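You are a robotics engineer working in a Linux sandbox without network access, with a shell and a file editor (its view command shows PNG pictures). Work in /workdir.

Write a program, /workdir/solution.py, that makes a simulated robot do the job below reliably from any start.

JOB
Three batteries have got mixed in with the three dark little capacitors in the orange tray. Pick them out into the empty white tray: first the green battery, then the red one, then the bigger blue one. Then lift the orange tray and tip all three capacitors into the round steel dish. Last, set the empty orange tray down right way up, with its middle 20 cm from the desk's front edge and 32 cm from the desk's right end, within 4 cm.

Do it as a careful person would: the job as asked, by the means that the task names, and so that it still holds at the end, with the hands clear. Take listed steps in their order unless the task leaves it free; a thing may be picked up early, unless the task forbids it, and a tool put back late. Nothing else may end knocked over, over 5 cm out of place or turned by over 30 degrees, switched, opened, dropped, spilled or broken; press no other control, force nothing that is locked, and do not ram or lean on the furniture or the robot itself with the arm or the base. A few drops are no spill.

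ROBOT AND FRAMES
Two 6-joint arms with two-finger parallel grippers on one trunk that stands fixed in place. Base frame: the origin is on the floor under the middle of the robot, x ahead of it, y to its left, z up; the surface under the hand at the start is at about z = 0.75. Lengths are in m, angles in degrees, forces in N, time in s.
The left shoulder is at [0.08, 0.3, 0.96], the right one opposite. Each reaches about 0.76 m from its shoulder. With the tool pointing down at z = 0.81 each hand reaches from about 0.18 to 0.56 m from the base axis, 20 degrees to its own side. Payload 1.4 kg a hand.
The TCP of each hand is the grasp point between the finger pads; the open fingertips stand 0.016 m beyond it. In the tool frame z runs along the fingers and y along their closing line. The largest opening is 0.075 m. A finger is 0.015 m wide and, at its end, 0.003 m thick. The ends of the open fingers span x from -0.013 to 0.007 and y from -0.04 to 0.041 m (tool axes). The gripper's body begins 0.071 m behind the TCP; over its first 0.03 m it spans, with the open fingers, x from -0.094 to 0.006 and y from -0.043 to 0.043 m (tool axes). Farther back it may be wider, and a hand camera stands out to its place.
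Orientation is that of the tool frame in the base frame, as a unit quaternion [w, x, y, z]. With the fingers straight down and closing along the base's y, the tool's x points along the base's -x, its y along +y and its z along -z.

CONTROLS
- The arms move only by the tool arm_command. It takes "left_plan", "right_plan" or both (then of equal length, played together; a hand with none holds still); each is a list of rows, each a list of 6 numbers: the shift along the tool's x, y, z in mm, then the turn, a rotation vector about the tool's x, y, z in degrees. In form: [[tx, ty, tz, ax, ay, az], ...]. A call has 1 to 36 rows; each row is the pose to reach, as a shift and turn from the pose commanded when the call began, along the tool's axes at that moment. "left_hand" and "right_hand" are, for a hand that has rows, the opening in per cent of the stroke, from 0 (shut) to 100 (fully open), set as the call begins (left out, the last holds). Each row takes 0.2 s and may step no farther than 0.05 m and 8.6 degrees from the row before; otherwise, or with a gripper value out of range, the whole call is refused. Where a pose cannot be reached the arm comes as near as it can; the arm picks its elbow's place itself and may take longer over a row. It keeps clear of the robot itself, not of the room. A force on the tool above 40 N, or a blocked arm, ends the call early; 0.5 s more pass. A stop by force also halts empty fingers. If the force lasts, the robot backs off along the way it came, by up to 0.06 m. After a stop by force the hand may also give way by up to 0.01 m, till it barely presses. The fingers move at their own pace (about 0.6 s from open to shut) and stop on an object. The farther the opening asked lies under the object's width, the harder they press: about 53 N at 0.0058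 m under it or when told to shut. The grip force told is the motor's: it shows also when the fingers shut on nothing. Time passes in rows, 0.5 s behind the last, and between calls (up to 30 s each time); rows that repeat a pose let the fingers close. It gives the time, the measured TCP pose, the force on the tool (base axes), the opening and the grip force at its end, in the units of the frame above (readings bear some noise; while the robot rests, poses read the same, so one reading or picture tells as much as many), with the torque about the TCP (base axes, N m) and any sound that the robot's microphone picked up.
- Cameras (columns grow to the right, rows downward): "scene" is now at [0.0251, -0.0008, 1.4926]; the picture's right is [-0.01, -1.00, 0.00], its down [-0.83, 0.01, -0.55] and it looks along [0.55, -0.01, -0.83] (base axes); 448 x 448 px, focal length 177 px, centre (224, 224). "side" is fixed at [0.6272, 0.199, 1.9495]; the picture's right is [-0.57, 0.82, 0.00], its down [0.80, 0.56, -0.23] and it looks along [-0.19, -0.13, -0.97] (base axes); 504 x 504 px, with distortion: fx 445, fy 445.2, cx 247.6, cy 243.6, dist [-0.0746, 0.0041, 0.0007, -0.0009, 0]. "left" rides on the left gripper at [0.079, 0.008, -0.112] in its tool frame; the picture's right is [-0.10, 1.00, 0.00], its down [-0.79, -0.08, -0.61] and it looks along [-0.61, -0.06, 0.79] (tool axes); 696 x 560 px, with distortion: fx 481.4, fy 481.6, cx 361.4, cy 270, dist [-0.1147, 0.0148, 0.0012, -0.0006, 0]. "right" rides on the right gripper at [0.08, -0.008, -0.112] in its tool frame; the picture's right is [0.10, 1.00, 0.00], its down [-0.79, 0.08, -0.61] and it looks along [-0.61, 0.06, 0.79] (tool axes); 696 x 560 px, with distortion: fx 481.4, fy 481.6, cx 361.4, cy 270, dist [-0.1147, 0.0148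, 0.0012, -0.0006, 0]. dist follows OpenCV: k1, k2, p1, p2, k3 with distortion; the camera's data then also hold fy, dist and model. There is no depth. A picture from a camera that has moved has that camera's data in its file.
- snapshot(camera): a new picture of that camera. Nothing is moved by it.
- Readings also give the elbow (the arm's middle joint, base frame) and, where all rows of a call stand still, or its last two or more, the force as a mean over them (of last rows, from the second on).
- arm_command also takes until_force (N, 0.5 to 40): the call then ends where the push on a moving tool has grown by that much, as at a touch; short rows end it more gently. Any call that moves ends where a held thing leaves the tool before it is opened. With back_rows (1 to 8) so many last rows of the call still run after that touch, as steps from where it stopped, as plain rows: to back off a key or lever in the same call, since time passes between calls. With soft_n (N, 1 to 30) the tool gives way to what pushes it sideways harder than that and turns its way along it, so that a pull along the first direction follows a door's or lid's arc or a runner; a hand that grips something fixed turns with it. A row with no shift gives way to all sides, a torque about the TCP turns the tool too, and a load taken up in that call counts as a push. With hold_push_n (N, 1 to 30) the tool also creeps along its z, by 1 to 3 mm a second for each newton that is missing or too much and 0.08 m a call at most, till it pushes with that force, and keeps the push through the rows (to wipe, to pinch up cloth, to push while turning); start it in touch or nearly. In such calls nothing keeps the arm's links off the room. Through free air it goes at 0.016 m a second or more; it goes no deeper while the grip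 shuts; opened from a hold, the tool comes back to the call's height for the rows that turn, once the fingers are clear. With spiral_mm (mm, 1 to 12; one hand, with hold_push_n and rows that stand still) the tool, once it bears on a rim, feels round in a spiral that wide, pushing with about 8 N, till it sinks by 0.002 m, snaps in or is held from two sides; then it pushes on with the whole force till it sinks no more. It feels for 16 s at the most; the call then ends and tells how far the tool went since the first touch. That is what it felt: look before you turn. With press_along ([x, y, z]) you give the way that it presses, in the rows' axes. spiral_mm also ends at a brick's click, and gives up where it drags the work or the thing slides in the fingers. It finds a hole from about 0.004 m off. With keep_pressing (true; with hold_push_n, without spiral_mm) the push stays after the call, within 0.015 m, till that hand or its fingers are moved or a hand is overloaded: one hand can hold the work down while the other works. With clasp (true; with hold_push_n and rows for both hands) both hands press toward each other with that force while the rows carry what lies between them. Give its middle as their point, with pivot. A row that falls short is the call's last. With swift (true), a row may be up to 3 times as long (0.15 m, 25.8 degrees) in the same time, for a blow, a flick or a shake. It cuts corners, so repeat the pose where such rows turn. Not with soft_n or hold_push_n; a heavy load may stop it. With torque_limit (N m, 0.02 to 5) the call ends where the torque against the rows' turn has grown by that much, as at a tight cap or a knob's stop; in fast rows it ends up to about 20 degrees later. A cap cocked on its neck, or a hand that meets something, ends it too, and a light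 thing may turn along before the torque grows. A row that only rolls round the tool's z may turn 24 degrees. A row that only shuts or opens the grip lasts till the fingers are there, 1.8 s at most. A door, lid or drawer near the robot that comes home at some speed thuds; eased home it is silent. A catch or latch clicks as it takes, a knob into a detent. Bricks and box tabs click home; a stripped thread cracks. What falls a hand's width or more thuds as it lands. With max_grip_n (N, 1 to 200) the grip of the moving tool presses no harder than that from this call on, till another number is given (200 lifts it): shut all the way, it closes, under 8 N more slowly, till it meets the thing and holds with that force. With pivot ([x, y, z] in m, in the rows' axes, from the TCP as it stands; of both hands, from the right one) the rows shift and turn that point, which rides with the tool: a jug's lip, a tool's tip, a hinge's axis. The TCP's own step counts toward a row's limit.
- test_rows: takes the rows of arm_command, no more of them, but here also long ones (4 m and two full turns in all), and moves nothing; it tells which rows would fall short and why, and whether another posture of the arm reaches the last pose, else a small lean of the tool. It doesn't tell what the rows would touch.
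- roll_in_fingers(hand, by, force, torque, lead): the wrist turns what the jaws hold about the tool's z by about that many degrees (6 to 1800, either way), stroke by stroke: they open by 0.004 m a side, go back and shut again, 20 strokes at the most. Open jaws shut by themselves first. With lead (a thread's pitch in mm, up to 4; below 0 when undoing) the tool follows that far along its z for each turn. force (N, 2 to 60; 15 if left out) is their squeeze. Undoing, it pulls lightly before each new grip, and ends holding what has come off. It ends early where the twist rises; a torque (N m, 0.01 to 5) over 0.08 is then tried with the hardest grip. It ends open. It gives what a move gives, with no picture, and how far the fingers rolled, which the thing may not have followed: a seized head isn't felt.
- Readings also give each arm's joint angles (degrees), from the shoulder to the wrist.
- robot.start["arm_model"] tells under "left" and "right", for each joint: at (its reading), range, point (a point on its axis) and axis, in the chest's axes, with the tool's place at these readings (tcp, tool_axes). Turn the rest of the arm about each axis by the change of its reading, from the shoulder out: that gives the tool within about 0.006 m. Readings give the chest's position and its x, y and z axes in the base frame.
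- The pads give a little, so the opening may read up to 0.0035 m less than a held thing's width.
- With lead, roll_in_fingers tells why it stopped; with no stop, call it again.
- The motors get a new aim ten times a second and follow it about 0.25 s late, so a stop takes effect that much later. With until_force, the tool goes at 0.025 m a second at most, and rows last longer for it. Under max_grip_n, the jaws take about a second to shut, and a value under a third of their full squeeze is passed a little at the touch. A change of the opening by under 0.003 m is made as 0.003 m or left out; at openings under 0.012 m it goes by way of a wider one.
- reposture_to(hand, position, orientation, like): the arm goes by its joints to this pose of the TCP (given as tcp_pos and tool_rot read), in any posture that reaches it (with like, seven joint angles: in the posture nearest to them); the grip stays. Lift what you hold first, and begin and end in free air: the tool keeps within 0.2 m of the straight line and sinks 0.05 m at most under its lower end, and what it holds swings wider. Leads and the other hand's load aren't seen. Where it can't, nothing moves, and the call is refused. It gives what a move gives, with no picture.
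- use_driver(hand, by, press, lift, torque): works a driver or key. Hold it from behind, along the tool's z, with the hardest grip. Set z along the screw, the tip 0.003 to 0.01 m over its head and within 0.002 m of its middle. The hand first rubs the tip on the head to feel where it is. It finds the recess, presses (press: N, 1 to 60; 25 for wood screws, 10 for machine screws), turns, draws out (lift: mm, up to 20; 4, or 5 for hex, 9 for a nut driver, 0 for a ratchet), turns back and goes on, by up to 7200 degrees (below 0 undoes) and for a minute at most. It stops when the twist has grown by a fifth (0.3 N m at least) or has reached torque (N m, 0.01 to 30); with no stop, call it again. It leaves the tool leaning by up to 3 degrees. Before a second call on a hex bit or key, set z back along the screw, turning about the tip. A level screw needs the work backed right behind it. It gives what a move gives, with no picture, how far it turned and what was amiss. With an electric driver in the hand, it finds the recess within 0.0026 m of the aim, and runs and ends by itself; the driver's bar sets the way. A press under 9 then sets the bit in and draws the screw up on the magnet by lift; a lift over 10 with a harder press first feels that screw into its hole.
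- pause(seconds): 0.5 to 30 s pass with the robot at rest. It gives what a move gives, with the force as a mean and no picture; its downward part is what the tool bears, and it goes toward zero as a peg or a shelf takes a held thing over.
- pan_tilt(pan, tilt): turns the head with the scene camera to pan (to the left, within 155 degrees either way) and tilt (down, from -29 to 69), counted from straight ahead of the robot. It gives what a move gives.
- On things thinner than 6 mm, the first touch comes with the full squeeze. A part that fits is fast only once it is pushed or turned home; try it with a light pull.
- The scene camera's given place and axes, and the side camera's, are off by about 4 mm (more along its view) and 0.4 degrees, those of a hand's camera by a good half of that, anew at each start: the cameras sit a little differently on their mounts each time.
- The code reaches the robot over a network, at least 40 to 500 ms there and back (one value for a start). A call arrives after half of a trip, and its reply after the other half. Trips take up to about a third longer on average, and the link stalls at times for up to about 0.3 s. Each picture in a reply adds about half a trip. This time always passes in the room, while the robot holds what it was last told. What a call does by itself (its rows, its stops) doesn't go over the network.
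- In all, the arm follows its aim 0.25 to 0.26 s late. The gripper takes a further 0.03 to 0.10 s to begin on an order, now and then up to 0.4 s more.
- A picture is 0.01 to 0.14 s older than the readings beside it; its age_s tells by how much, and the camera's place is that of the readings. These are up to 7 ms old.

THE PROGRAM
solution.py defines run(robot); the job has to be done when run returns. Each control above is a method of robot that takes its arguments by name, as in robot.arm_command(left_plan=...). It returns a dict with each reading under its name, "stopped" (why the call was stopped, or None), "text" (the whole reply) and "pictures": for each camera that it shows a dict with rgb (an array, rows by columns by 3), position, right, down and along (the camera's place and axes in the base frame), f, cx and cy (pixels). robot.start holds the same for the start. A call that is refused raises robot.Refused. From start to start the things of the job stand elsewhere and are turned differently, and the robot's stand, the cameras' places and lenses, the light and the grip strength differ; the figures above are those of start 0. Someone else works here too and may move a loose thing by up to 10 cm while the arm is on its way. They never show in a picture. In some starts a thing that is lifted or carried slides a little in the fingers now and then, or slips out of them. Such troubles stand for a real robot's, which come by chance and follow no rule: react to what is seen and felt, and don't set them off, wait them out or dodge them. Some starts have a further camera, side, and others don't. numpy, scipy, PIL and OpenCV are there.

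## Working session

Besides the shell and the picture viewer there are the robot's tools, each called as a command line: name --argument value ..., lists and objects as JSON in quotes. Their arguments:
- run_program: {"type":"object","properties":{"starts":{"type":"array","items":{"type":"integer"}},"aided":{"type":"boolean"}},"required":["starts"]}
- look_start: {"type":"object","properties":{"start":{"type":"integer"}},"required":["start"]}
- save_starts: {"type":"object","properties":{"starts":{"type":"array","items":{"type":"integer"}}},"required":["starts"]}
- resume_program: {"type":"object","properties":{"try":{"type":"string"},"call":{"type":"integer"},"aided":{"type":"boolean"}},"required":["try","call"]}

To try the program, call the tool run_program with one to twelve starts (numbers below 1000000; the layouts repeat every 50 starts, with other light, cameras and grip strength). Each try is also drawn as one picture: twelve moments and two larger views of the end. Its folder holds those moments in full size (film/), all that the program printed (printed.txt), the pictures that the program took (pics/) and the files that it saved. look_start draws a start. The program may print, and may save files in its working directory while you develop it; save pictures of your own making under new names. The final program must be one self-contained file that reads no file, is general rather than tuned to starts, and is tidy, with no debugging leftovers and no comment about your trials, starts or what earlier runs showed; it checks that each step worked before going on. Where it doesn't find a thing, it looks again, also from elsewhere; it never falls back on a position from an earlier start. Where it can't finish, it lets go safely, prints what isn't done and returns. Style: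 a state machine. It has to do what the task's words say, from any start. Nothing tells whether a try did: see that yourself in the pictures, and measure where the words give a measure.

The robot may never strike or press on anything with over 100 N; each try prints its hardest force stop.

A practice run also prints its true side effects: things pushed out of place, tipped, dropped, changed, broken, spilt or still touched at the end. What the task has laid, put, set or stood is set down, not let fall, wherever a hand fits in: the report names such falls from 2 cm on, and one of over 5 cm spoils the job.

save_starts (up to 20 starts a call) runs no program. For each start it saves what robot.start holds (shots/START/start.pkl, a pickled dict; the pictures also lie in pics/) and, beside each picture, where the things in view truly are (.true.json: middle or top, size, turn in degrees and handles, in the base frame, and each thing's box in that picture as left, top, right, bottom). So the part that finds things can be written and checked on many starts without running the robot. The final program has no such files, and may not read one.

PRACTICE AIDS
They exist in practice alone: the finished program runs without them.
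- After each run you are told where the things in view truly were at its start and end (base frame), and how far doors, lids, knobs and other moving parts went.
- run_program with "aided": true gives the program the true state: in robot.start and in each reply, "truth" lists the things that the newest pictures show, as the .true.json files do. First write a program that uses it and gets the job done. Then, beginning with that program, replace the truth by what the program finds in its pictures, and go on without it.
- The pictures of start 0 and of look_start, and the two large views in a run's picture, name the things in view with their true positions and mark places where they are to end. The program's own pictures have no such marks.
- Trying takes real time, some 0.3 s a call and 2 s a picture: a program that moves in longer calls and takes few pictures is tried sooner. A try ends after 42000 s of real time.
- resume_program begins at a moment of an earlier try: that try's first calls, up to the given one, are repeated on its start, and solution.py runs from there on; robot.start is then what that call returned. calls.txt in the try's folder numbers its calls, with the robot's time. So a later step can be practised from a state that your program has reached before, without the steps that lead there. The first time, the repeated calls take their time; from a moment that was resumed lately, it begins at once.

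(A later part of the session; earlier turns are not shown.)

```bash
cd /workdir && ls && cat build.sh && wc -l src/* dev/*.py && cat src/p1*.py src/p2*.py
```

```text
build.sh
dev
pics
runs
shots
solution.py
src
start0
#!/bin/bash
# ./build.sh clean | debug [extra files]
cd /workdir
mode=$1; shift
if [ "$mode" = clean ]; then cat src/p*.py | grep -v '#D$' > solution.py
else cat src/p*.py dev/debug.py "$@" > solution.py; fi
python3 -c "import ast;ast.parse(open('solution.py').read())" && wc -l solution.py
  131 src/p1_geometry.py
  254 src/p2_vision.py
  142 src/p3_things.py
  140 src/p4_kin.py
  127 src/p5_plan.py
  112 src/p6_arm.py
  216 src/p7_job.py
   45 dev/base.py
   21 dev/cam.py
   35 dev/debug.py
   32 dev/fing.py
   52 dev/kin.py
   15 dev/lib.py
   15 dev/mont.py
   45 dev/pours.py
   12 dev/pours2.py
   14 dev/rp.py
   30 dev/shapefit.py
   14 dev/summ.py
   11 dev/t_plan.py
   21 dev/t_pour.py
   17 dev/t_pour2.py
    9 dev/t_route.py
   22 dev/t_scene.py
   28 dev/tv.py
   19 dev/x_bulk.py
   31 dev/x_pour.py
 1610 total
"""Sort three batteries out of the orange tray, tip its capacitors into the steel dish, put the tray away.

The head camera finds the desk and gives rough places. Close up, the known shapes of the trays and of the
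dish are fitted to the hand camera's picture, which also tells how far the hand is off its readings.
The left hand moves the batteries and pours; the right hand takes the tray on to its place.
Lengths are in metres, angles in degrees, poses are 4 x 4 matrices.
"""
import copy
import itertools
from dataclasses import dataclass

import cv2
import numpy as np
from scipy import ndimage
from scipy.optimize import least_squares
from scipy.spatial.transform import Rotation

DESK_Z = 0.75
GOAL_FROM_FRONT, GOAL_FROM_RIGHT = 0.20, 0.32


class Trouble(Exception):
    """A step cannot be done."""


# ---------------------------------------------------------------- geometry

inv = np.linalg.inv
norm = np.linalg.norm


def turn(vector):
    """The rotation matrix of a rotation vector in degrees."""
    return cv2.Rodrigues(np.radians(np.asarray(vector, float)))[0]


def turn_vector(matrix):
    return Rotation.from_matrix(matrix[:3, :3]).as_rotvec(degrees=True)


def pose(position=(0, 0, 0), rotation=None):
    result = np.eye(4)
    result[:3, 3] = position
    if rotation is not None:
        result[:3, :3] = rotation
    return result


def on_desk(x, y, yaw):
    return pose((x, y, DESK_Z), turn((0, 0, yaw)))


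def hand_pose(position, yaw, lean):
    """Fingers down and leaning towards yaw; at yaw 0 they close along y and the camera is behind them."""
    return pose(position, turn((0, 0, yaw)) @ turn((0, 180 - lean, 0)))


def shifted(frame, x=0.0, y=0.0, z=0.0):
    return pose((x, y, z)) @ frame


def apply(frame, points):
    return np.asarray(points) @ frame[:3, :3].T + frame[:3, 3]


def yaw_of(frame):
    return bearing(frame[:3, 0])


def bearing(vector):
    return np.degrees(np.arctan2(vector[1], vector[0]))


def heading(yaw):
    return np.array([np.cos(np.radians(yaw)), np.sin(np.radians(yaw)), 0.0])


def wrap(angle, period=360.0):
    return (angle + period / 2) % period - period / 2


def between(start, end, step, sweep):
    """Poses along the straight way from start to end, no farther apart than step and sweep."""
    shift = end[:3, 3] - start[:3, 3]
    spin = turn_vector(start[:3, :3].T @ end[:3, :3])
    count = max(1, int(np.ceil(max(norm(shift) / step, norm(spin) / sweep))))
    return [pose(start[:3, 3] + shift * part, start[:3, :3] @ turn(spin * part))
            for part in np.arange(1, count + 1) / count]


@dataclass(frozen=True)
class Vessel:
    """A tray or dish: a rounded rectangle with a wall. Its frame lies on the desk under its middle."""
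    name: str
    half_x: float
    half_y: float
    height: float
    corner: float
    fading: tuple  # between these heights its outer wall changes from the desk's mirrored colour to its own

    def ring(self, z, inset=0.0):
        angles = np.radians(np.linspace(0, 90, 4 if self.corner < 0.02 else 9))
        points = []
        for quarter, (sx, sy) in enumerate(((1, 1), (-1, 1), (-1, -1), (1, -1))):
            for angle in angles[:-1 if self.corner == self.half_x else None] + quarter * np.pi / 2:
                points.append((sx * (self.half_x - self.corner) + (self.corner - inset) * np.cos(angle),
                               sy * (self.half_y - self.corner) + (self.corner - inset) * np.sin(angle), z))
        return np.array(points)

    def gap(self, points):
        """How far points of its own frame lie outside its wall, seen from above; negative inside."""
        over = np.abs(np.asarray(points)[..., :2]) - (self.half_x - self.corner, self.half_y - self.corner)
        return norm(np.maximum(over, 0), axis=-1) + np.minimum(over.max(-1), 0) - self.corner


ORANGE = Vessel("orange tray", 0.055, 0.080, 0.020, 0.008, (0.001, 0.002))
WHITE = Vessel("white tray", 0.065, 0.075, 0.016, 0.008, (0.004, 0.014))
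DISH = Vessel("steel dish", 0.075, 0.075, 0.042, 0.075, (0.040, 0.041))
TRAY_FLOOR, TRAY_WALL = 0.004, 0.003


@dataclass(frozen=True)
class Battery:
    name: str
    length: float
    diameter: float
    sleeve: float


BATTERIES = (Battery("green", 0.044, 0.0105, 0.036), Battery("red", 0.044, 0.0105, 0.036),
             Battery("blue", 0.050, 0.0145, 0.037))


# ---------------------------------------------------------------- pictures

FINGER_PARTS = (  # convex parts of a finger in the tool frame, y counted outward from its pad
    np.array([(0.006, 0, 0.016), (0.006, 0.003, 0.016), (0.007, 0.006, -0.008), (0.007, 0, -0.008),
              (-0.010, 0, 0.016), (-0.025, 0, -0.008)]),
    np.array([(0.007, 0, -0.008), (0.007, 0.006, -0.008), (0.012, 0.024, -0.058), (0.012, 0.024, -0.072),
              (-0.025, 0, -0.008), (-0.085, 0, -0.071), (-0.020, 0.024, -0.080)]))
GRIPPER_FACE = np.array([(x, y, z) for y in np.linspace(-0.06, 0.06, 7) for x, z in ((-0.015, -0.068), (0.006, -0.1))])


class View:
    """A picture with its camera, and its colours measured against the desk's wood."""

    def __init__(self, picture, tool=None, opening=0.0):
        self.rgb = np.asarray(picture["rgb"])
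        self.focal = picture["f"]
        self.matrix = np.array([[picture["f"], 0, picture["cx"]],
                                [0, picture.get("fy", picture["f"]), picture["cy"]], [0, 0, 1]], float)
        self.dist = np.array(picture.get("dist", np.zeros(5)), float)
        axes = np.array([picture["right"], picture["down"], picture["along"]], float).T
        self.camera = pose(picture["position"], Rotation.from_matrix(axes).as_matrix())
        self.tool = tool
        self.free = np.ones(self.rgb.shape[:2], bool) if tool is None else ~self.gripper_mask(opening)

        image = cv2.GaussianBlur(self.rgb.astype(np.float32), (0, 0), 0.4 if tool is None else 1.0)
        logs = np.log(image + 4)
        red, blue = logs[..., 0] - logs[..., 1], logs[..., 2] - logs[..., 1]
        self.glare = image[..., 0] > 247
        wood = (image[..., 1] > 70) & ~self.glare & self.free & (abs(red - 0.1) < 0.18) & (abs(blue + 0.31) < 0.13)
        if tool is None:
            wood &= image[..., 1] > 120
        tones = [np.median(v[wood]) for v in (red, blue, image[..., 1])] if wood.sum() > 300 else (0.11, -0.3, 160)
        self.red, self.blue, self.light = red - tones[0], blue - tones[1], image[..., 1] / tones[2]
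        self.wood = self.free & (self.light > 0.17) & (abs(self.red) < 0.2) & (abs(self.blue + 0.03) < 0.2)

    def gripper_mask(self, opening):
        parts = [(part + (0, opening / 2, 0)) * (1, side, 1) for part in FINGER_PARTS for side in (1, -1)]
        mask = np.zeros(self.rgb.shape[:2], np.uint8)
        for part in parts + [GRIPPER_FACE]:
            cv2.fillConvexPoly(mask, cv2.convexHull(self.project(apply(self.tool, part)).astype(np.int32)), 1)
        return grown(mask, 10)

    def project(self, points):
        local = apply(inv(self.camera), points)
        flat = local[..., :2] / np.maximum(local[..., 2:], 1e-3)
        square = np.minimum((flat ** 2).sum(-1, keepdims=True), 1.5)
        flat = flat * (1 + self.dist[0] * square + self.dist[1] * square ** 2)
        return np.clip(flat * self.matrix.diagonal()[:2] + self.matrix[:2, 2], -2e4, 2e4)

    def rays(self, pixels):
        flat = cv2.undistortPoints(np.asarray(pixels, float).reshape(-1, 1, 2), self.matrix, self.dist)[:, 0]
        rays = np.c_[flat, np.ones(len(flat))] @ self.camera[:3, :3].T
        return rays / norm(rays, axis=1, keepdims=True)

    def on_plane(self, pixels, frame, z):
        """Where the pixels' rays meet the height z of a frame, in that frame."""
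        eye = apply(inv(frame), self.camera[:3, 3])
        rays = self.rays(pixels) @ frame[:3, :3]
        return eye + rays * ((z - eye[2]) / np.minimum(rays[:, 2:], -1e-3))

    def sample(self, image, pixels):
        """The image's values at the pixels; 0 outside the picture."""
        pixels = np.asarray(pixels)
        return ndimage.map_coordinates(image, (pixels[..., 1], pixels[..., 0]), order=0, mode="constant")

    def region(self, points):
        """The mask of the convex hull of points in space."""
        mask = np.zeros(self.free.shape, np.uint8)
        cv2.fillConvexPoly(mask, cv2.convexHull(self.project(points).round().astype(np.int32)), 1)
        return mask > 0

    def colour_of(self, vessel):
        if vessel is ORANGE:
            return self.free & (self.red > 0.22) & (self.blue < 0.25) & (self.light > 0.04)
        grey = self.free & (self.blue < 0.5) & (abs(self.red + 0.1) < 0.17)
        if vessel is WHITE:
            return grey & (self.blue > 0.13) & (self.light > 0.17) & ~self.glare
        grey &= self.blue > 0.17
        if self.tool is None:
            grey |= (self.light < 0.5) & (self.red < 0.1)
        return grey & (self.light > 0.05)


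def disc(radius):
    return cv2.getStructuringElement(cv2.MORPH_ELLIPSE, (2 * radius + 1, 2 * radius + 1))


def grown(mask, radius):
    return cv2.dilate(mask.astype(np.uint8), disc(radius)) > 0


def opened(mask, radius):
    return cv2.morphologyEx(mask.astype(np.uint8), cv2.MORPH_OPEN, disc(radius)) > 0


def blobs(mask, least):
    """The masks of the connected parts with at least so many pixels, largest first."""
    count, labels, stats, _ = cv2.connectedComponentsWithStats(mask.astype(np.uint8), connectivity=4)
    order = sorted(range(1, count), key=lambda label: -stats[label, cv2.CC_STAT_AREA])
    return [labels == label for label in order if stats[label, cv2.CC_STAT_AREA] >= least]


def pixels_of(mask, most=2000):
    pixels = np.argwhere(mask)[:, ::-1].astype(float)
    return pixels[::1 + len(pixels) // most]


def outline_of(view, blob, background):
    """The points of a convex thing's outline that have the background behind them."""
    contour = max(cv2.findContours(blob.astype(np.uint8), cv2.RETR_EXTERNAL, cv2.CHAIN_APPROX_NONE)[0], key=len)
    points = contour[:, 0].astype(float)
    along = np.roll(points, -3, 0) - np.roll(points, 3, 0)
    outward = along[:, ::-1] * (-1, 1) / np.maximum(norm(along, axis=1, keepdims=True), 1e-6)
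    reach = 2 if view.tool is None else 4
    keep = view.sample(background & ~blob, points + reach * outward) & view.sample(view.free, points + 2 * outward)
    hull = cv2.convexHull(contour)
    keep &= np.array([cv2.pointPolygonTest(hull, tuple(point), True) < 6 for point in points])
    points = (points + 0.5 * outward)[keep]
    return points[::1 + len(points) // 250]


# ---------------------------------------------------------------- finding the trays and the dish

@dataclass
class Sighting:
    """A vessel in one view. drift takes poses on the level desk to what the arm's readings call them."""
    level: np.ndarray
    drift: np.ndarray
    errors: np.ndarray
    score: float
    doubt: float

    @property
    def frame(self):
        return self.drift @ self.level


def drift_about(point, tilt_x, tilt_y, rise):
    rotation = turn((tilt_x, tilt_y, 0))
    return pose(point - rotation @ point + (0, 0, rise), rotation)


def silhouette_points(vessel, bottom):
    return np.vstack([vessel.ring(bottom), vessel.ring(vessel.height - 0.0008)])


def off_silhouette(points, frame, eye, rays):
    """The angle by which each ray passes outside the silhouette of a convex shape."""
    eye, rays = apply(inv(frame), eye), rays @ frame[:3, :3]
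    spokes = points - eye
    flat = spokes[:, :2] / np.maximum(-spokes[:, 2:], 1e-3)
    hull = spokes[cv2.convexHull(flat.astype(np.float32), returnPoints=False)[:, 0]]
    normals = np.cross(hull, np.roll(hull, -1, 0))
    normals /= np.maximum(norm(normals, axis=1, keepdims=True), 1e-12)
    return (rays @ normals.T).max(1)


def softened(misses, softness):
    """Residuals that give little weight to outliers."""
    return np.sign(misses) * softness * np.sqrt(np.log1p((misses / softness) ** 2))


def fit_vessel(view, vessel, blob, last, expected):
    """Fits the vessel's place and the hand's tilt and height errors (expected beforehand) to a blob's outline."""
    outline = outline_of(view, blob, view.wood)
    if len(outline) < 25:
        return None
    rays, eye = view.rays(outline), view.camera[:3, 3]
    widest, narrowest = (silhouette_points(vessel, bottom) for bottom in vessel.fading)
    by_hand = view.tool is not None
    pivot = view.tool[:3, 3] if by_hand else eye
    spread = np.array((1.5, 1.5, 0.004) if by_hand else (0.01, 0.01, 1e-4))
    flat = view.on_plane(pixels_of(blob), drift_about(pivot, *expected), DESK_Z + vessel.height / 2)[:, :2]
    (x, y), _, yaw = cv2.minAreaRect(flat.astype(np.float32))
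    noise = 1.5 if by_hand else 0.9
    weight = min(1.0, np.sqrt(40 / len(rays)))

    def misses(values):
        frame = drift_about(pivot, *values[3:]) @ on_desk(*values[:3])
        outside, inside = (off_silhouette(points, frame, eye, rays) for points in (widest, narrowest))
        return (np.maximum(outside, 0) + np.minimum(inside, 0) + 0.05 * (outside + inside)) * view.focal / noise

    def residuals(values, softness):
        return np.r_[weight * softened(misses(values), softness), (values[3:] - expected) / spread,
                     (values[:3] - (x, y, yaw)) / (0.2, 0.2, 1000)]

    def solve(values, softness):
        return least_squares(residuals, values, args=(softness,), x_scale=(0.01, 0.01, 3, 2, 2, 0.005),
                             method="lm", max_nfev=150, xtol=1e-4, ftol=1e-4)

    def cost(result):
        turned = last is not None and vessel is not DISH and abs(wrap(result.x[2] - yaw_of(last), 180)) > 45
        return result.cost + 4 * turned

    guesses = [(x, y, yaw + extra) for extra in ((0,) if vessel is DISH else (0, 90))]
    guesses += [] if last is None else [(*last[:2, 3], yaw_of(last))]
    best = min((solve(solve(np.r_[guess, expected], 8.0).x, 1.0) for guess in guesses), key=cost)
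    level, drift = on_desk(*best.x[:3]), drift_about(pivot, *best.x[3:])
    shape = view.region(apply(drift @ level, narrowest)) & view.free
    filled = ndimage.binary_fill_holes(blob)
    score = min((abs(misses(best.x)) < 2.5).mean(), (shape & filled).sum() / max(shape.sum(), 1))
    if (abs(best.x[3:] - expected) > (7, 7, 0.02)).any():
        score = 0.0
    variance = inv(best.jac.T @ best.jac + 1e-9 * np.eye(6)).diagonal()
    return Sighting(level, drift, best.x[3:], score, np.sqrt(variance[0] + variance[1]))


def find_vessel(view, vessel, last=None, expected=(0.0, 0.0, 0.0)):
    """The best sighting of the vessel on the desk, if there is one; last is where it was seen before."""
    expected = np.asarray(expected, float)
    mask = opened(view.colour_of(vessel), 1)
    area = 4 * vessel.half_x * vessel.half_y
    found = []
    for blob in blobs(mask, 150 if view.tool is None else 2500):
        flat = view.on_plane(pixels_of(blob), np.eye(4), DESK_Z + vessel.height)[:, :2]
        if not 0.25 * area < cv2.contourArea(cv2.convexHull(flat.astype(np.float32))) < 3 * area:
            continue
        if last is not None and norm(flat.mean(0) - last[:2, 3]) > 0.16:
            continue
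        dim, bright = np.percentile(view.light[blob], (15, 85))
        if view.tool is None and vessel is not ORANGE and (bright > 1.8 * dim) != (vessel is DISH):
            continue
        sighting = fit_vessel(view, vessel, blob, last, expected)
        if sighting and sighting.score > 0.6 and sighting.doubt < 0.012:
            found.append(sighting)
    return max(found, key=lambda sighting: sighting.score, default=None)


def find_held_tray(view, hold):
    """The tool's pose in the frame of the orange tray that it pinches, or None; hold is what it was before."""
    masks = blobs(opened(view.colour_of(ORANGE), 1), 15000)
    outline = outline_of(view, masks[0], view.free) if masks else []
    if len(outline) < 25:
        return None
    to_tool = inv(view.tool)
    rays, eye = view.rays(outline) @ to_tool[:3, :3].T, apply(to_tool, view.camera[:3, 3])
    points = silhouette_points(ORANGE, ORANGE.fading[0])
    spread = np.array((0.01, 0.003, 0.006, 2.0, 12.0, 2.0))  # it can slide and turn between the pads

    def tray(values):
        return pose(values[:3] * spread[:3], turn(values[3:] * spread[3:])) @ inv(hold)

    def misses(values):
        frame = tray(values)
        return off_silhouette(points, frame, eye, rays) * view.focal / 1.5

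    values = np.zeros(6)
    for softness in (30.0, 6.0, 1.0):
        values = least_squares(lambda trial: np.r_[0.4 * softened(misses(trial), softness), trial], values,
                               method="lm", max_nfev=200, diff_step=1e-4).x
    dbg("   held", (abs(misses(values)) < 3).mean().round(2), values[:3] * spread[:3] * 1e3, values[3:] * spread[3:])  #D
    return inv(tray(values)) if (abs(misses(values)) < 3).mean() > 0.55 else None
```

```bash
cd /workdir && cat src/p3*.py src/p4*.py
```

```text
# ---------------------------------------------------------------- finding the small things and the desk

def battery_colour(view, battery):
    if battery.name == "green":
        mask = (view.red < -0.3) & (view.blue < 0.25)
    elif battery.name == "red":
        mask = (view.red > 0.45) & (view.red + view.blue > 0.68) & (abs(view.blue - 0.1) < 0.3)
    else:
        mask = (view.blue > 0.55) & (view.red < 0.1)
    return opened(mask & (view.light > 0.05), 1)


def spot_shape(points):
    """The middle, bearing, length and width of flat points."""
    hull = cv2.convexHull((points[:, :2] * 1000).astype(np.float32))
    moments = cv2.moments(hull)
    if moments["m00"] < 1:
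        return points[0, :2], 0.0, 0.0, 0.0
    yaw = np.degrees(np.arctan2(2 * moments["mu11"], moments["mu20"] - moments["mu02"])) / 2
    length, width = np.ptp(points[:, :2] @ turn((0, 0, yaw))[:2, :2], axis=0)
    return np.array((moments["m10"], moments["m01"])) / moments["m00"] / 1000, yaw, length, width


def find_battery(view, battery, drift, room):
    """The level frame under the lying battery, with x along it, or None."""
    mask = cv2.morphologyEx((battery_colour(view, battery) & view.free).astype(np.uint8), cv2.MORPH_CLOSE, disc(3))
    found = []
    for blob in blobs(mask, 80)[:8]:
        pixels, floor = pixels_of(blob), DESK_Z
        for _ in range(2):
            middle, yaw, length, width = spot_shape(view.on_plane(pixels, drift, floor + battery.diameter / 2))
            floor = room.floor_at(middle)
        fits = 0.024 < length < 0.06 and 0.5 < width / battery.diameter < 2.2 and length > 1.35 * width
        if fits and room.in_work_area(middle):
            found.append((abs(length - battery.sleeve), pose((*middle, floor), turn((0, 0, yaw)))))
    return min(found, key=lambda entry: entry[0])[1] if found else None


MAP_X, MAP_Y, MAP_CELL = 0.1, -0.9, 0.004
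MAP_POINTS = np.stack(np.meshgrid(MAP_X + MAP_CELL * np.arange(280), MAP_Y + MAP_CELL * np.arange(450), DESK_Z,
                                  indexing="ij"), -1)[:, :, 0]


def from_above(view, image):
    """An image of the view, spread out over the map of the desk's plane."""
    pixels = view.project(MAP_POINTS).astype(np.float32)
    return cv2.remap(image.astype(np.float32), pixels[..., 0], pixels[..., 1], cv2.INTER_LINEAR)


def straightest_line(along, across, slopes):
    """The slope and offset of the line that most of the points lie on, and how many do."""
    def support(slope):
        offsets = across - slope * along
        close = abs(offsets[:, None] - offsets) < 0.005
        best = close[close.sum(1).argmax()]
        return best.sum(), -offsets[best].std(), slope, offsets[best].mean()
    count, _, slope, offset = max(support(slope) for slope in slopes)
    return slope, offset, count


def find_desk(view):
    """The frame at the desk's front right corner: x goes inward, y along the front edge. Or None."""
    bright = (from_above(view, view.light) > 0.6) & (from_above(view, view.wood | view.glare) > 0.5)
    tops = blobs(opened(bright, 1), 10000)
    if not tops:
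        return None
    top = tops[0]
    columns = np.flatnonzero(top.sum(0) > 20)[15:200]
    front = MAP_X + MAP_CELL * (top[:, columns].argmax(0) - 0.5)
    slope, offset, on_front = straightest_line(MAP_Y + MAP_CELL * columns, front, np.arange(-0.4, 0.4, 0.005))
    frame = on_desk(offset, 0, -np.degrees(np.arctan(slope)))
    rows = np.flatnonzero(top.sum(1) > 20)[5:130]
    ends = apply(inv(frame), MAP_POINTS[rows, top[rows].argmax(1)])
    ends = ends[ends[:, 1] < np.percentile(ends[:, 1], 10) + 0.015]
    if on_front < 50 or len(ends) < 30:
        return None
    return frame @ pose((0, np.median(ends[:, 1]) - MAP_CELL / 2, 0))


class Room:
    """What is known of the desk and of what stands on it."""
    WORK_DEPTH = 0.31
    CLUTTER_HEIGHT = 0.03
    TRUNK_FRONT = 0.08

    def __init__(self, view, desk):
        self.desk = desk
        self.places = {}
        behind = apply(inv(desk), MAP_POINTS)[..., 0] > 0.24
        taken = behind & (from_above(view, view.wood & (view.light > 0.45) | view.glare) < 0.5)
        for vessel in (ORANGE, WHITE, DISH):
            sighting = find_vessel(view, vessel)
            if sighting and self.in_work_area(sighting.level[:2, 3]):
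                self.places[vessel] = sighting.level
                shape = view.region(apply(sighting.level, np.vstack([vessel.ring(0), vessel.ring(vessel.height)])))
                taken &= from_above(view, grown(shape, 3)) < 0.5
        dark = opened(taken & (from_above(view, view.light) < 0.38), 12)
        dark &= apply(inv(desk), MAP_POINTS)[..., 1] > 0.1
        self.to_clutter = ndimage.distance_transform_edt(~opened(taken, 1)) * MAP_CELL
        self.to_tall = ndimage.distance_transform_edt(~dark) * MAP_CELL if dark.any() else np.ones(dark.shape)

    @property
    def goal(self):
        return self.desk @ pose((GOAL_FROM_FRONT, GOAL_FROM_RIGHT, 0))

    def without(self, vessel):
        room = copy.copy(self)
        room.places = {other: frame for other, frame in self.places.items() if other is not vessel}
        return room

    def in_work_area(self, place):
        depth, along, _ = apply(inv(self.desk), (place[0], place[1], DESK_Z))
        return 0 < depth < self.WORK_DEPTH and 0.1 < along < 1.25

    def holder_of(self, place):
        """The vessel that a place lies in, or None."""
        for vessel, frame in self.places.items():
            if vessel.gap(apply(inv(frame), (place[0], place[1], DESK_Z))) < 0:
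                return vessel
        return None

    def floor_at(self, place):
        return DESK_Z + (TRAY_FLOOR if self.holder_of(place) else 0.0)

    def clearance(self, points, ignore=(), desk=True):
        """The distance of points from the desk and the things on it."""
        height = points[..., 2] - DESK_Z
        cells = np.moveaxis((points[..., :2] - (MAP_X, MAP_Y)) / MAP_CELL, -1, 0)

        def beside_and_over(beside, over):
            return np.hypot(np.maximum(beside, 0), np.maximum(over, 0)) + np.minimum(np.maximum(beside, over), 0)

        gaps = [points[..., 0] - self.TRUNK_FRONT, ndimage.map_coordinates(self.to_tall, cells, order=0, mode="nearest"),
                beside_and_over(ndimage.map_coordinates(self.to_clutter, cells, order=0, mode="nearest"),
                                height - self.CLUTTER_HEIGHT)]
        if desk:
            gaps.append(beside_and_over(-apply(inv(self.desk), points)[..., 0], height))
        gaps += [beside_and_over(vessel.gap(apply(inv(frame), points)), height - vessel.height)
                 for vessel, frame in self.places.items() if vessel not in ignore]
        return np.min(gaps, axis=0)


# ---------------------------------------------------------------- the arms

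HAND_BALLS = np.array(  # x, y, z and radius in the tool frame: camera, gripper body and wrist
    [(0.082, 0, -0.115, 0.022), (0.04, 0, -0.125, 0.012)]
    + [(x, y, -0.081, 0.010) for x in (-0.086, -0.044, -0.002) for y in (-0.04, 0, 0.04)]
    + [(-0.044, 0, -0.12, 0.045), (-0.044, 0, -0.17, 0.04), (-0.1, 0, -0.167, 0.035), (-0.044, 0, -0.24, 0.045)])
TIP_BALLS = np.array([(0, y, z, r) for y in (-0.018, 0.018) for z, r in ((0.008, 0.008), (-0.03, 0.02))])


class Linkage:
    """An arm's kinematics. Its joints: swing, shoulder, elbow, wrist pitch, wrist yaw, roll."""

    def __init__(self, start, side):
        model = start["arm_model"][side]
        points = np.array(model["point"]) @ np.array(start["chest axes"]) + start["chest position"]
        tcp = np.array(model["tcp"]) @ np.array(start["chest axes"]) + start["chest position"]
        tool = np.array(model["tool_axes"]) @ np.array(start["chest axes"])
        self.foot = np.array((*points[0, :2], points[1, 2]))
        self.shoulder_offset = norm(points[1] - self.foot)
        self.upper, self.fore = norm(points[3] - points[1]), norm(points[4] - points[3])
        cross = points[6] + tool[2] * ((points[5] - points[6]) @ tool[2])
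        self.wrist = norm(cross - points[4])
        self.cross = tool @ (cross - tcp)
        bend = np.arccos((points[3] - points[1]) @ (points[4] - points[3]) / self.upper / self.fore)
        self.elbow_zero = model["at"][3] - np.degrees(bend)
        ranges = np.array(model["range"], float)
        self.limits = np.array([(-100, 100), ranges[1], (self.elbow_zero + 15, ranges[3, 1]), ranges[4],
                                ranges[5] - ranges[5].mean(), ranges[6]])

    def joints(self, tools):
        """The joint angles for tool poses; out of reach, the elbow's falls under its limit."""
        x, z = tools[..., :3, 0], tools[..., :3, 2]
        cross = tools[..., :3, 3] + tools[..., :3, :3] @ self.cross - self.foot
        swing = np.arctan2(cross[..., 1], cross[..., 0])
        sideways = np.stack([-np.sin(swing), np.cos(swing), 0 * swing], -1)
        outward = z[..., 0] * np.cos(swing) + z[..., 1] * np.sin(swing)
        pitch = np.arctan2(-outward, -z[..., 2]) + np.pi
        link = np.stack([np.sin(pitch) * np.cos(swing), np.sin(pitch) * np.sin(swing), np.cos(pitch)], -1)
        unrolled = np.cross(sideways, link)
        roll = np.arctan2((x * np.cross(z, unrolled)).sum(-1), (x * unrolled).sum(-1))
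        out = norm(cross[..., :2], axis=-1) - self.shoulder_offset - self.wrist * np.sin(pitch)
        up = cross[..., 2] - self.wrist * np.cos(pitch)
        cosine = (out ** 2 + up ** 2 - self.upper ** 2 - self.fore ** 2) / (2 * self.upper * self.fore)
        bend = np.arccos(np.clip(cosine, -1, 1)) - np.maximum(cosine - 1, 0)
        shoulder = np.arctan2(out, up) - np.arctan2(self.fore * np.sin(bend), self.upper + self.fore * np.cos(bend))
        yaw = np.arcsin(np.clip((z * sideways).sum(-1), -1, 1))
        angles = np.degrees(np.stack([swing, shoulder, bend, pitch - shoulder - bend, yaw, roll], -1))
        return angles + (0, 0, self.elbow_zero, -self.elbow_zero, 0, 0)

    def tool(self, joints):
        swing, shoulder, elbow, pitch, yaw, roll = joints
        frame = pose(self.foot, turn((0, 0, swing))) @ pose((self.shoulder_offset, 0, 0))
        for angle, length in ((shoulder, self.upper), (elbow - self.elbow_zero, self.fore),
                              (pitch + self.elbow_zero, self.wrist)):
            frame = frame @ pose(rotation=turn((0, angle, 0))) @ pose((0, 0, length))
        return frame @ pose(rotation=turn((-yaw, 0, 0)) @ turn((0, 0, roll))) @ pose(-self.cross)

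    def margin(self, tools):
        """How many degrees the tightest joint has left."""
        joints = self.joints(tools)
        return np.minimum(joints - self.limits[:, 0], self.limits[:, 1] - joints).min(-1)


def balls_at(tools, balls):
    return np.swapaxes(tools[..., :3, :3] @ balls[:, :3].T + tools[..., :3, 3:], -1, -2)


def room_for(room, tools, balls=HAND_BALLS, **options):
    """The clearance of the balls at each tool pose."""
    return (room.clearance(balls_at(tools, balls), **options) - balls[:, 3]).min(-1)


def ease(linkage, room, tools):
    """How comfortable tool poses are: 1 is ample for both joints and clearance, under 0 is impossible."""
    return np.minimum(linkage.margin(tools) / 12, room_for(room, tools) / 0.02)


def grip_pose(point, yaw, lean):
    """The hand with its fingertips standing on a point."""
    tool = hand_pose((0, 0, 0), yaw, lean)
    lowest = apply(tool, ((0.006, 0, 0.016), (-0.010, 0, 0.016)))[:, 2].min()
    middle = apply(tool, (-0.002, 0, 0.012))
    return shifted(tool, point[0] - middle[0], point[1] - middle[1], point[2] - lowest)


DETOURS = np.array(list(itertools.product(np.arange(0, 0.19, 0.015), np.arange(0, 0.13, 0.02))))  # up, inward


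def cheapest_chain(first, links):
    """The cost and the columns of the cheapest way through rows; a link gives the costs [to, from] of a row."""
    total, steps = first, []
    for link in links:
        options = total + link
        steps.append(options.argmin(1))
        total = options.min(1)
    columns = [total.argmin()]
    for step in reversed(steps):
        columns.insert(0, step[columns[0]])
    return total.min(), columns


def plan_route(linkage, room, start, end, balls, wanted):
    """A way between tool poses that bulges up and toward the shoulder to keep the wanted clearance, or None."""
    straight = [start] + between(start, end, 0.015, 5)
    by_joints = [linkage.tool(angles) for angles in np.linspace(*linkage.joints(np.array([start, end])), len(straight))]
    jump = 1e9 * (abs(DETOURS[:, None] - DETOURS).max(-1) > 0.021)
    ends_only = 1e9 * DETOURS.any(1)
    best = (1e3, None)
    for line in (straight, by_joints):
        line = np.array([start] * 10 + line[1:-1] + [end] * 10)
        inward = linkage.foot[:2] - line[:, :2, 3]
        tools = np.repeat(line[:, None], len(DETOURS), 1)
        tools[..., :2, 3] += (inward / norm(inward, axis=1, keepdims=True))[:, None] * DETOURS[:, 1:]
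        tools[..., 2, 3] += DETOURS[:, 0]
        clear, margin = room_for(room, tools, balls), linkage.margin(tools)
        barred = (clear < min(0.006, clear[[0, -1], 0].min() - 0.003)) | (margin < min(2, margin[[0, -1], 0].min() - 1))
        toll = 1 + 60 * np.maximum(1 - clear / wanted, 0) ** 2 + 15 * np.maximum(1 - margin / 12, 0) ** 2 + 1e6 * barred
        links = []
        for row in range(1, len(line)):
            swing = norm(turn_vector(line[row - 1, :3, :3].T @ line[row, :3, :3])) * 0.002
            length = np.hypot(norm(tools[row, :, None, :3, 3] - tools[row - 1, :, :3, 3], axis=-1), swing)
            links.append(length * (toll[row][:, None] + toll[row - 1]) / 2 + jump)
        links[-1] += ends_only[:, None]
        cost, columns = cheapest_chain(ends_only, links)
        if cost < 0.8 * best[0]:
            best = (cost, tools[np.arange(len(line)), columns])
    return best[1]


def paced(poses, step, sweep):
    """Poses along a chain of poses, evenly spaced by step or sweep at the most, without its first."""
    fine = [poses[0]]
    for tool in poses[1:]:
        fine += between(fine[-1], tool, step / 5, sweep / 5)
    gone = np.cumsum([max(norm((after - before)[:3, 3]) / step, norm(turn_vector(inv(before) @ after)) / sweep)
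                      for before, after in zip(fine, fine[1:])])
    marks = np.linspace(0, gone[-1], int(np.ceil(gone[-1])) + 1)[1:-1]
    return [fine[1 + abs(gone - mark).argmin()] for mark in marks] + [poses[-1]]
```

```bash
cd /workdir && cat src/p5*.py src/p6*.py
```

```text
# ---------------------------------------------------------------- planning with the tray

TRAY_BALLS = np.array([(x, y, z, 0.0) for z in (0, ORANGE.height)
                       for x in np.linspace(-1, 1, 5) * ORANGE.half_x for y in np.linspace(-1, 1, 7) * ORANGE.half_y
                       if abs(x) == ORANGE.half_x or abs(y) == ORANGE.half_y])
POUR_ANGLES = np.array((80, 90, 100, 108, 115, 120, 125))
SURE_ANGLES = 5  # so many of them have to be reached
POUR_YAWS = np.arange(0, 360, 7.5)


def wall_grips(leans, offsets):
    """Poses in the tray's frame in which the fingers pinch one of its walls, clear of the corners."""
    grips = []
    for lean, offset, yaw, side in itertools.product(leans, offsets, (0, 90, 180, 270), (1, -1)):
        along, across = (ORANGE.half_x, ORANGE.half_y)[::1 if yaw % 180 == 0 else -1]
        if offset + 0.018 + 0.016 * np.tan(np.radians(32 - lean)) < along and -offset + 0.028 < along:
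            point = heading(yaw) * offset + heading(yaw + 90) * side * (across - TRAY_WALL / 2)
            grips.append(grip_pose((*point[:2], TRAY_FLOOR), yaw, lean))
    return np.array(grips)


POUR_GRIPS = wall_grips((-30, -20, 40), (0.015, 0.0, -0.025))
CARRY_GRIPS = wall_grips((20, 35, 0, -20), (0.0, -0.025, 0.025))


def tray_load(hold):
    """Balls in the tool frame that cover the held tray."""
    return np.c_[apply(inv(hold), TRAY_BALLS[:, :3]), TRAY_BALLS[:, 3]]


def ease_to_take(linkage, room, tools):
    """How comfortable it is to be at tool poses and to go straight up from them."""
    return np.minimum(ease(linkage, room, tools), linkage.margin(shifted(tools, z=0.05)) / 12)


def tipped_trays(dish, corner, slant):
    """Tray poses by angle and yaw that pour over a corner, slant degrees away from over the short wall."""
    lip = np.array((corner[0] * (ORANGE.half_x - 0.005), corner[1] * (ORANGE.half_y - 0.005), ORANGE.height))
    way = np.array((corner[0] * np.sin(np.radians(slant)), corner[1] * np.cos(np.radians(slant)), 0))
    upright = turn((0, 0, -bearing(way)))
    aside = np.clip((upright @ lip)[1], -0.008, 0.008)
    trays = []
    for angle in POUR_ANGLES:
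        rotation = turn((0, angle, 0)) @ upright
        place = (-0.008, aside, DISH.height + np.interp(angle, (80, 100), (0.025, 0.010)))
        trays.append(pose(place - rotation @ lip, rotation))
    return np.array([on_desk(*dish[:2], yaw) for yaw in POUR_YAWS])[None] @ np.array(trays)[:, None]


def easiest_tipping(linkage, room, hold, trays):
    """The easiest way through the tipped trays: the comfort and the tray's pose at each angle."""
    tools = trays @ hold
    comfort = np.minimum(ease(linkage, room, tools), room_for(room, trays, TRAY_BALLS, ignore=(DISH,)) / 0.015)
    cost = np.exp(-3 * np.clip(comfort, -3, 1.5))
    cost[SURE_ANGLES:] = np.minimum(cost[SURE_ANGLES:], 0.8) / 4
    joints = linkage.joints(tools)
    swerve = abs(wrap(POUR_YAWS[:, None] - POUR_YAWS))
    links = [cost[row][:, None] + (abs(joints[row][:, None] - joints[row - 1]).max(-1) / 50) ** 4
             + swerve * 0.003 + 1e6 * (swerve > 16) for row in range(1, len(cost))]
    columns = cheapest_chain(cost[0], links)[1]
    rows = np.arange(len(cost))
    return comfort[rows, columns], trays[rows, columns]


def plan_pour(linkage, room, hold):
    """How well the tray can be tipped into the dish when held so, and the tool's poses for it."""
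    best = (-1.0, [])
    corners = sorted(itertools.product((1, -1), (1, -1)), key=lambda corner: -corner[0] * hold[0, 3])
    for slant, corner in itertools.product((20, 70), corners):
        trays = tipped_trays(room.places[DISH][:2, 3], corner, slant)
        if linkage.margin(trays[:SURE_ANGLES] @ hold).max(1).min() < 2:
            continue
        comfort, trays = easiest_tipping(linkage, room, hold, trays)
        reached = np.cumprod(comfort > 0.15).sum()
        worth = min(comfort[:SURE_ANGLES].min(), 0.8) * (1 if slant == 20 else 0.5)
        if worth > best[0] and reached >= SURE_ANGLES:
            best = (worth, list(trays[:reached] @ hold))
        if worth > 0.5:
            break
    return best


def spot_comfort(room, spots):
    """How well the tray can stand at level poses."""
    rims = balls_at(spots, TRAY_BALLS[:len(TRAY_BALLS) // 2])
    from_edge = apply(inv(room.desk), rims)[..., 0].min(-1)
    return np.minimum(room.clearance(rims, desk=False).min(-1), from_edge) / 0.02


def plan_put_away(linkage, room, hold):
    """How well the tray, held so, can be put at its goal, and its pose there."""
    nudges = [(0, 0)] + [heading(yaw)[:2] * reach for reach in (0.008, 0.015) for yaw in range(0, 360, 45)]
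    choices = np.array([(*nudge, yaw) for nudge in nudges for yaw in range(0, 360, 15)])
    spots = np.array([room.goal @ pose((x, y, 0), turn((0, 0, yaw))) for x, y, yaw in choices])
    comfort = np.minimum(ease_to_take(linkage, room, spots @ hold), spot_comfort(room, spots))
    worth = np.minimum(comfort, 1) - norm(choices[:, :2], axis=1) * 20 - abs(wrap(choices[:, 2], 180)) / 300
    worth[comfort < 0.2] = -1
    return worth.max(), spots[worth.argmax()]


def free_spots(linkage, room, hold):
    """Level poses at which the tray, held so, can be set down, and the comfort of each."""
    spots = np.array([room.desk @ pose((depth, along, 0)) for depth in np.arange(0.07, 0.27, 0.02)
                      for along in np.arange(0.2, 1.0, 0.02)])
    spots = spots[room.clearance(spots[:, :3, 3], desk=False) > ORANGE.half_x + 0.01]
    spots = (spots[:, None] @ np.array([pose(rotation=turn((0, 0, yaw))) for yaw in range(0, 360, 15)])).reshape(-1, 4, 4)
    spots = spots[linkage.margin(spots @ hold) > 3]
    comfort = np.minimum(ease_to_take(linkage, room, spots @ hold), spot_comfort(room, spots))
    return spots[comfort > 0.2], comfort[comfort > 0.2]


def plan_hand_over(giver, taker, room, hold):
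    """Where one arm can set the tray down so that the other can take it to the goal."""
    spots, comfort = free_spots(giver, room, hold)
    if not len(spots):
        raise Trouble("there is no room to set the tray down")
    onward = np.full(len(spots), -1.0)
    for grip in CARRY_GRIPS:
        tools = spots @ grip
        near = taker.margin(tools) > 3
        if near.any():
            worth = np.minimum(ease_to_take(taker, room, tools[near]), 2 * plan_put_away(taker, room, grip)[0] + 0.3)
            onward[near] = np.maximum(onward[near], worth)
    worth = np.minimum(np.minimum(comfort, onward), 1.8) + 0.05 * np.minimum(comfort, 2)
    return worth.max(), spots[(worth - 0.2 * norm(spots[:, :2, 3] - room.goal[:2, 3], axis=1)).argmax()]


# ---------------------------------------------------------------- driving an arm

class Arm:
    """Moves one arm. aim is the pose last commanded; the soft joints leave the tool a little off it."""
    STROKE = 0.075

    def __init__(self, robot, side):
        self.robot, self.side, self.reply = robot, side, robot.start
        self.linkage = Linkage(robot.start, side)
        self.aim = self.tool
        self.errors = np.zeros(3)  # the hand's tilt and height errors in the last good sighting
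        outward = 1 if side == "left" else -1
        self.rest = hand_pose((0.22, 0.46 * outward, 0.94), 40 * outward, 0)

    @property
    def tool(self):
        w, x, y, z = self.reply[self.side + "_tool_rot"]
        return pose(self.reply[self.side + "_tcp_pos"], Rotation.from_quat((x, y, z, w)).as_matrix())

    @property
    def opening(self):
        return self.reply[self.side + "_grip_width"]

    @property
    def lag(self):
        """How far the tool is above its aim."""
        return self.tool[2, 3] - self.aim[2, 3]

    @property
    def drift(self):
        return drift_about(self.tool[:3, 3], *self.errors)

    def look(self):
        return View(self.robot.snapshot(camera=self.side)["pictures"][self.side], self.tool, self.opening)

    def follow(self, poses, opening=None, **options):
        """Goes through poses, one to a row."""
        if opening is not None:
            options[self.side + "_hand"] = float(np.clip(100 * opening / self.STROKE, 0, 100))
        for first in range(0, len(poses), 36):
            part = poses[first:first + 36]
            steps = [inv(self.aim) @ tool for tool in part]
            options[self.side + "_plan"] = [[*map(float, 1000 * step[:3, 3]), *map(float, turn_vector(step))]
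                                            for step in steps]
            self.reply = self.robot.arm_command(**options)
            self.aim = part[-1]
            dbg_move(self, len(part))  #D
            miss = inv(self.aim) @ self.tool
            astray = norm(miss[:3, 3]) > 0.03 or norm(turn_vector(miss)) > 10
            if self.reply["stopped"] or astray:
                self.aim = self.tool
                raise Trouble(f"the {self.side} arm was stopped: {self.reply['stopped'] or 'it fell short'}")

    def move(self, *targets, step=0.03, sweep=6.5, **options):
        """Goes straight from target to target and comes to rest."""
        self.follow(paced([self.aim, *targets], step, sweep) + [targets[-1]], **options)

    def set_fingers(self, opening):
        self.follow([self.aim] * 4, opening)

    def corrected(self, target):
        """The aim that brings the tool to a target if the arm goes on trailing as it does now."""
        tool = self.tool
        return pose(target[:3, 3] + self.aim[:3, 3] - tool[:3, 3], self.aim[:3, :3] @ tool[:3, :3].T @ target[:3, :3])

    def touch_down(self, target):
        """Comes straight down on a level pose, bears on it lightly and eases off. Tells how far above it is."""
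        target = self.drift @ target
        self.move(shifted(target, z=max(self.aim[2, 3] - target[2, 3], 0.02)), shifted(target, z=0.008), step=0.008)
        trailing = np.clip(self.lag, 0.005, 0.009)
        aim = self.corrected(target)
        for depth in (0.006, 0.011, 0.016):
            self.move(shifted(aim, z=target[2, 3] - aim[2, 3] - trailing - depth), step=0.006)
            if self.lag > trailing + 0.003:
                break
        self.follow([shifted(self.aim, z=self.lag + 0.002)] * 2)
        dbg("   miss", (self.tool - target)[:3, 3] * 1e3)  #D
        return self.tool[2, 3] - target[2, 3]

    def rise(self, height):
        """Lifts the tool, drawing it toward the shoulder where it cannot go straight up."""
        inward = -heading(bearing(self.aim[:3, 3] - self.linkage.foot))
        ends = np.array([shifted(self.aim, *inward[:2] * height * part, height) for part in (0, 0.25, 0.5, 1)])
        self.move(ends[np.minimum(self.linkage.margin(ends), 3).argmax()], step=0.015)

    def travel(self, room, target, load=TIP_BALLS, wanted=0.045, step=0.03, sweep=6.5, **options):
        """Goes to a level pose clear of everything; load is balls that cover what is at the fingers."""
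        rise = self.errors[2]
        route = plan_route(self.linkage, room, shifted(self.aim, z=-rise), target, np.vstack([HAND_BALLS, load]), wanted)
        if route is None:
            raise Trouble(f"the {self.side} arm finds no clear way")
        self.move(*shifted(route, z=rise), step=step, sweep=sweep, **options)

    def easiest(self, room, tools, costs=0.0):
        """The most comfortable of some tool poses, each less its cost."""
        tools = np.array(tools)
        comfort = ease(self.linkage, room, tools)
        if comfort.max() < 0.1:
            raise Trouble(f"the {self.side} arm cannot get there")
        return tools[np.where(comfort < 0.1, -np.inf, np.minimum(comfort, 1) - costs).argmax()]

    def look_at(self, room, place, yaw=None, lean=15, distance=1.0):
        """Takes a picture with a place of the desk just beyond the open fingers."""
        yaw = bearing(place - self.linkage.foot) / 2 if yaw is None else yaw
        choices = np.array(list(itertools.product(np.arange(-90, 91, 15), range(-30, 41, 10))))
        tools = [hand_pose(place, yaw + swerve, slope) @ pose(np.array((0.031, 0, -0.13)) * distance)
                 for swerve, slope in choices]
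        costs = abs(choices[:, 0]) / 300 + abs(choices[:, 1] - lean) / 60
        self.travel(room, self.easiest(room, tools, costs), opening=self.STROKE)
        return self.look()
```

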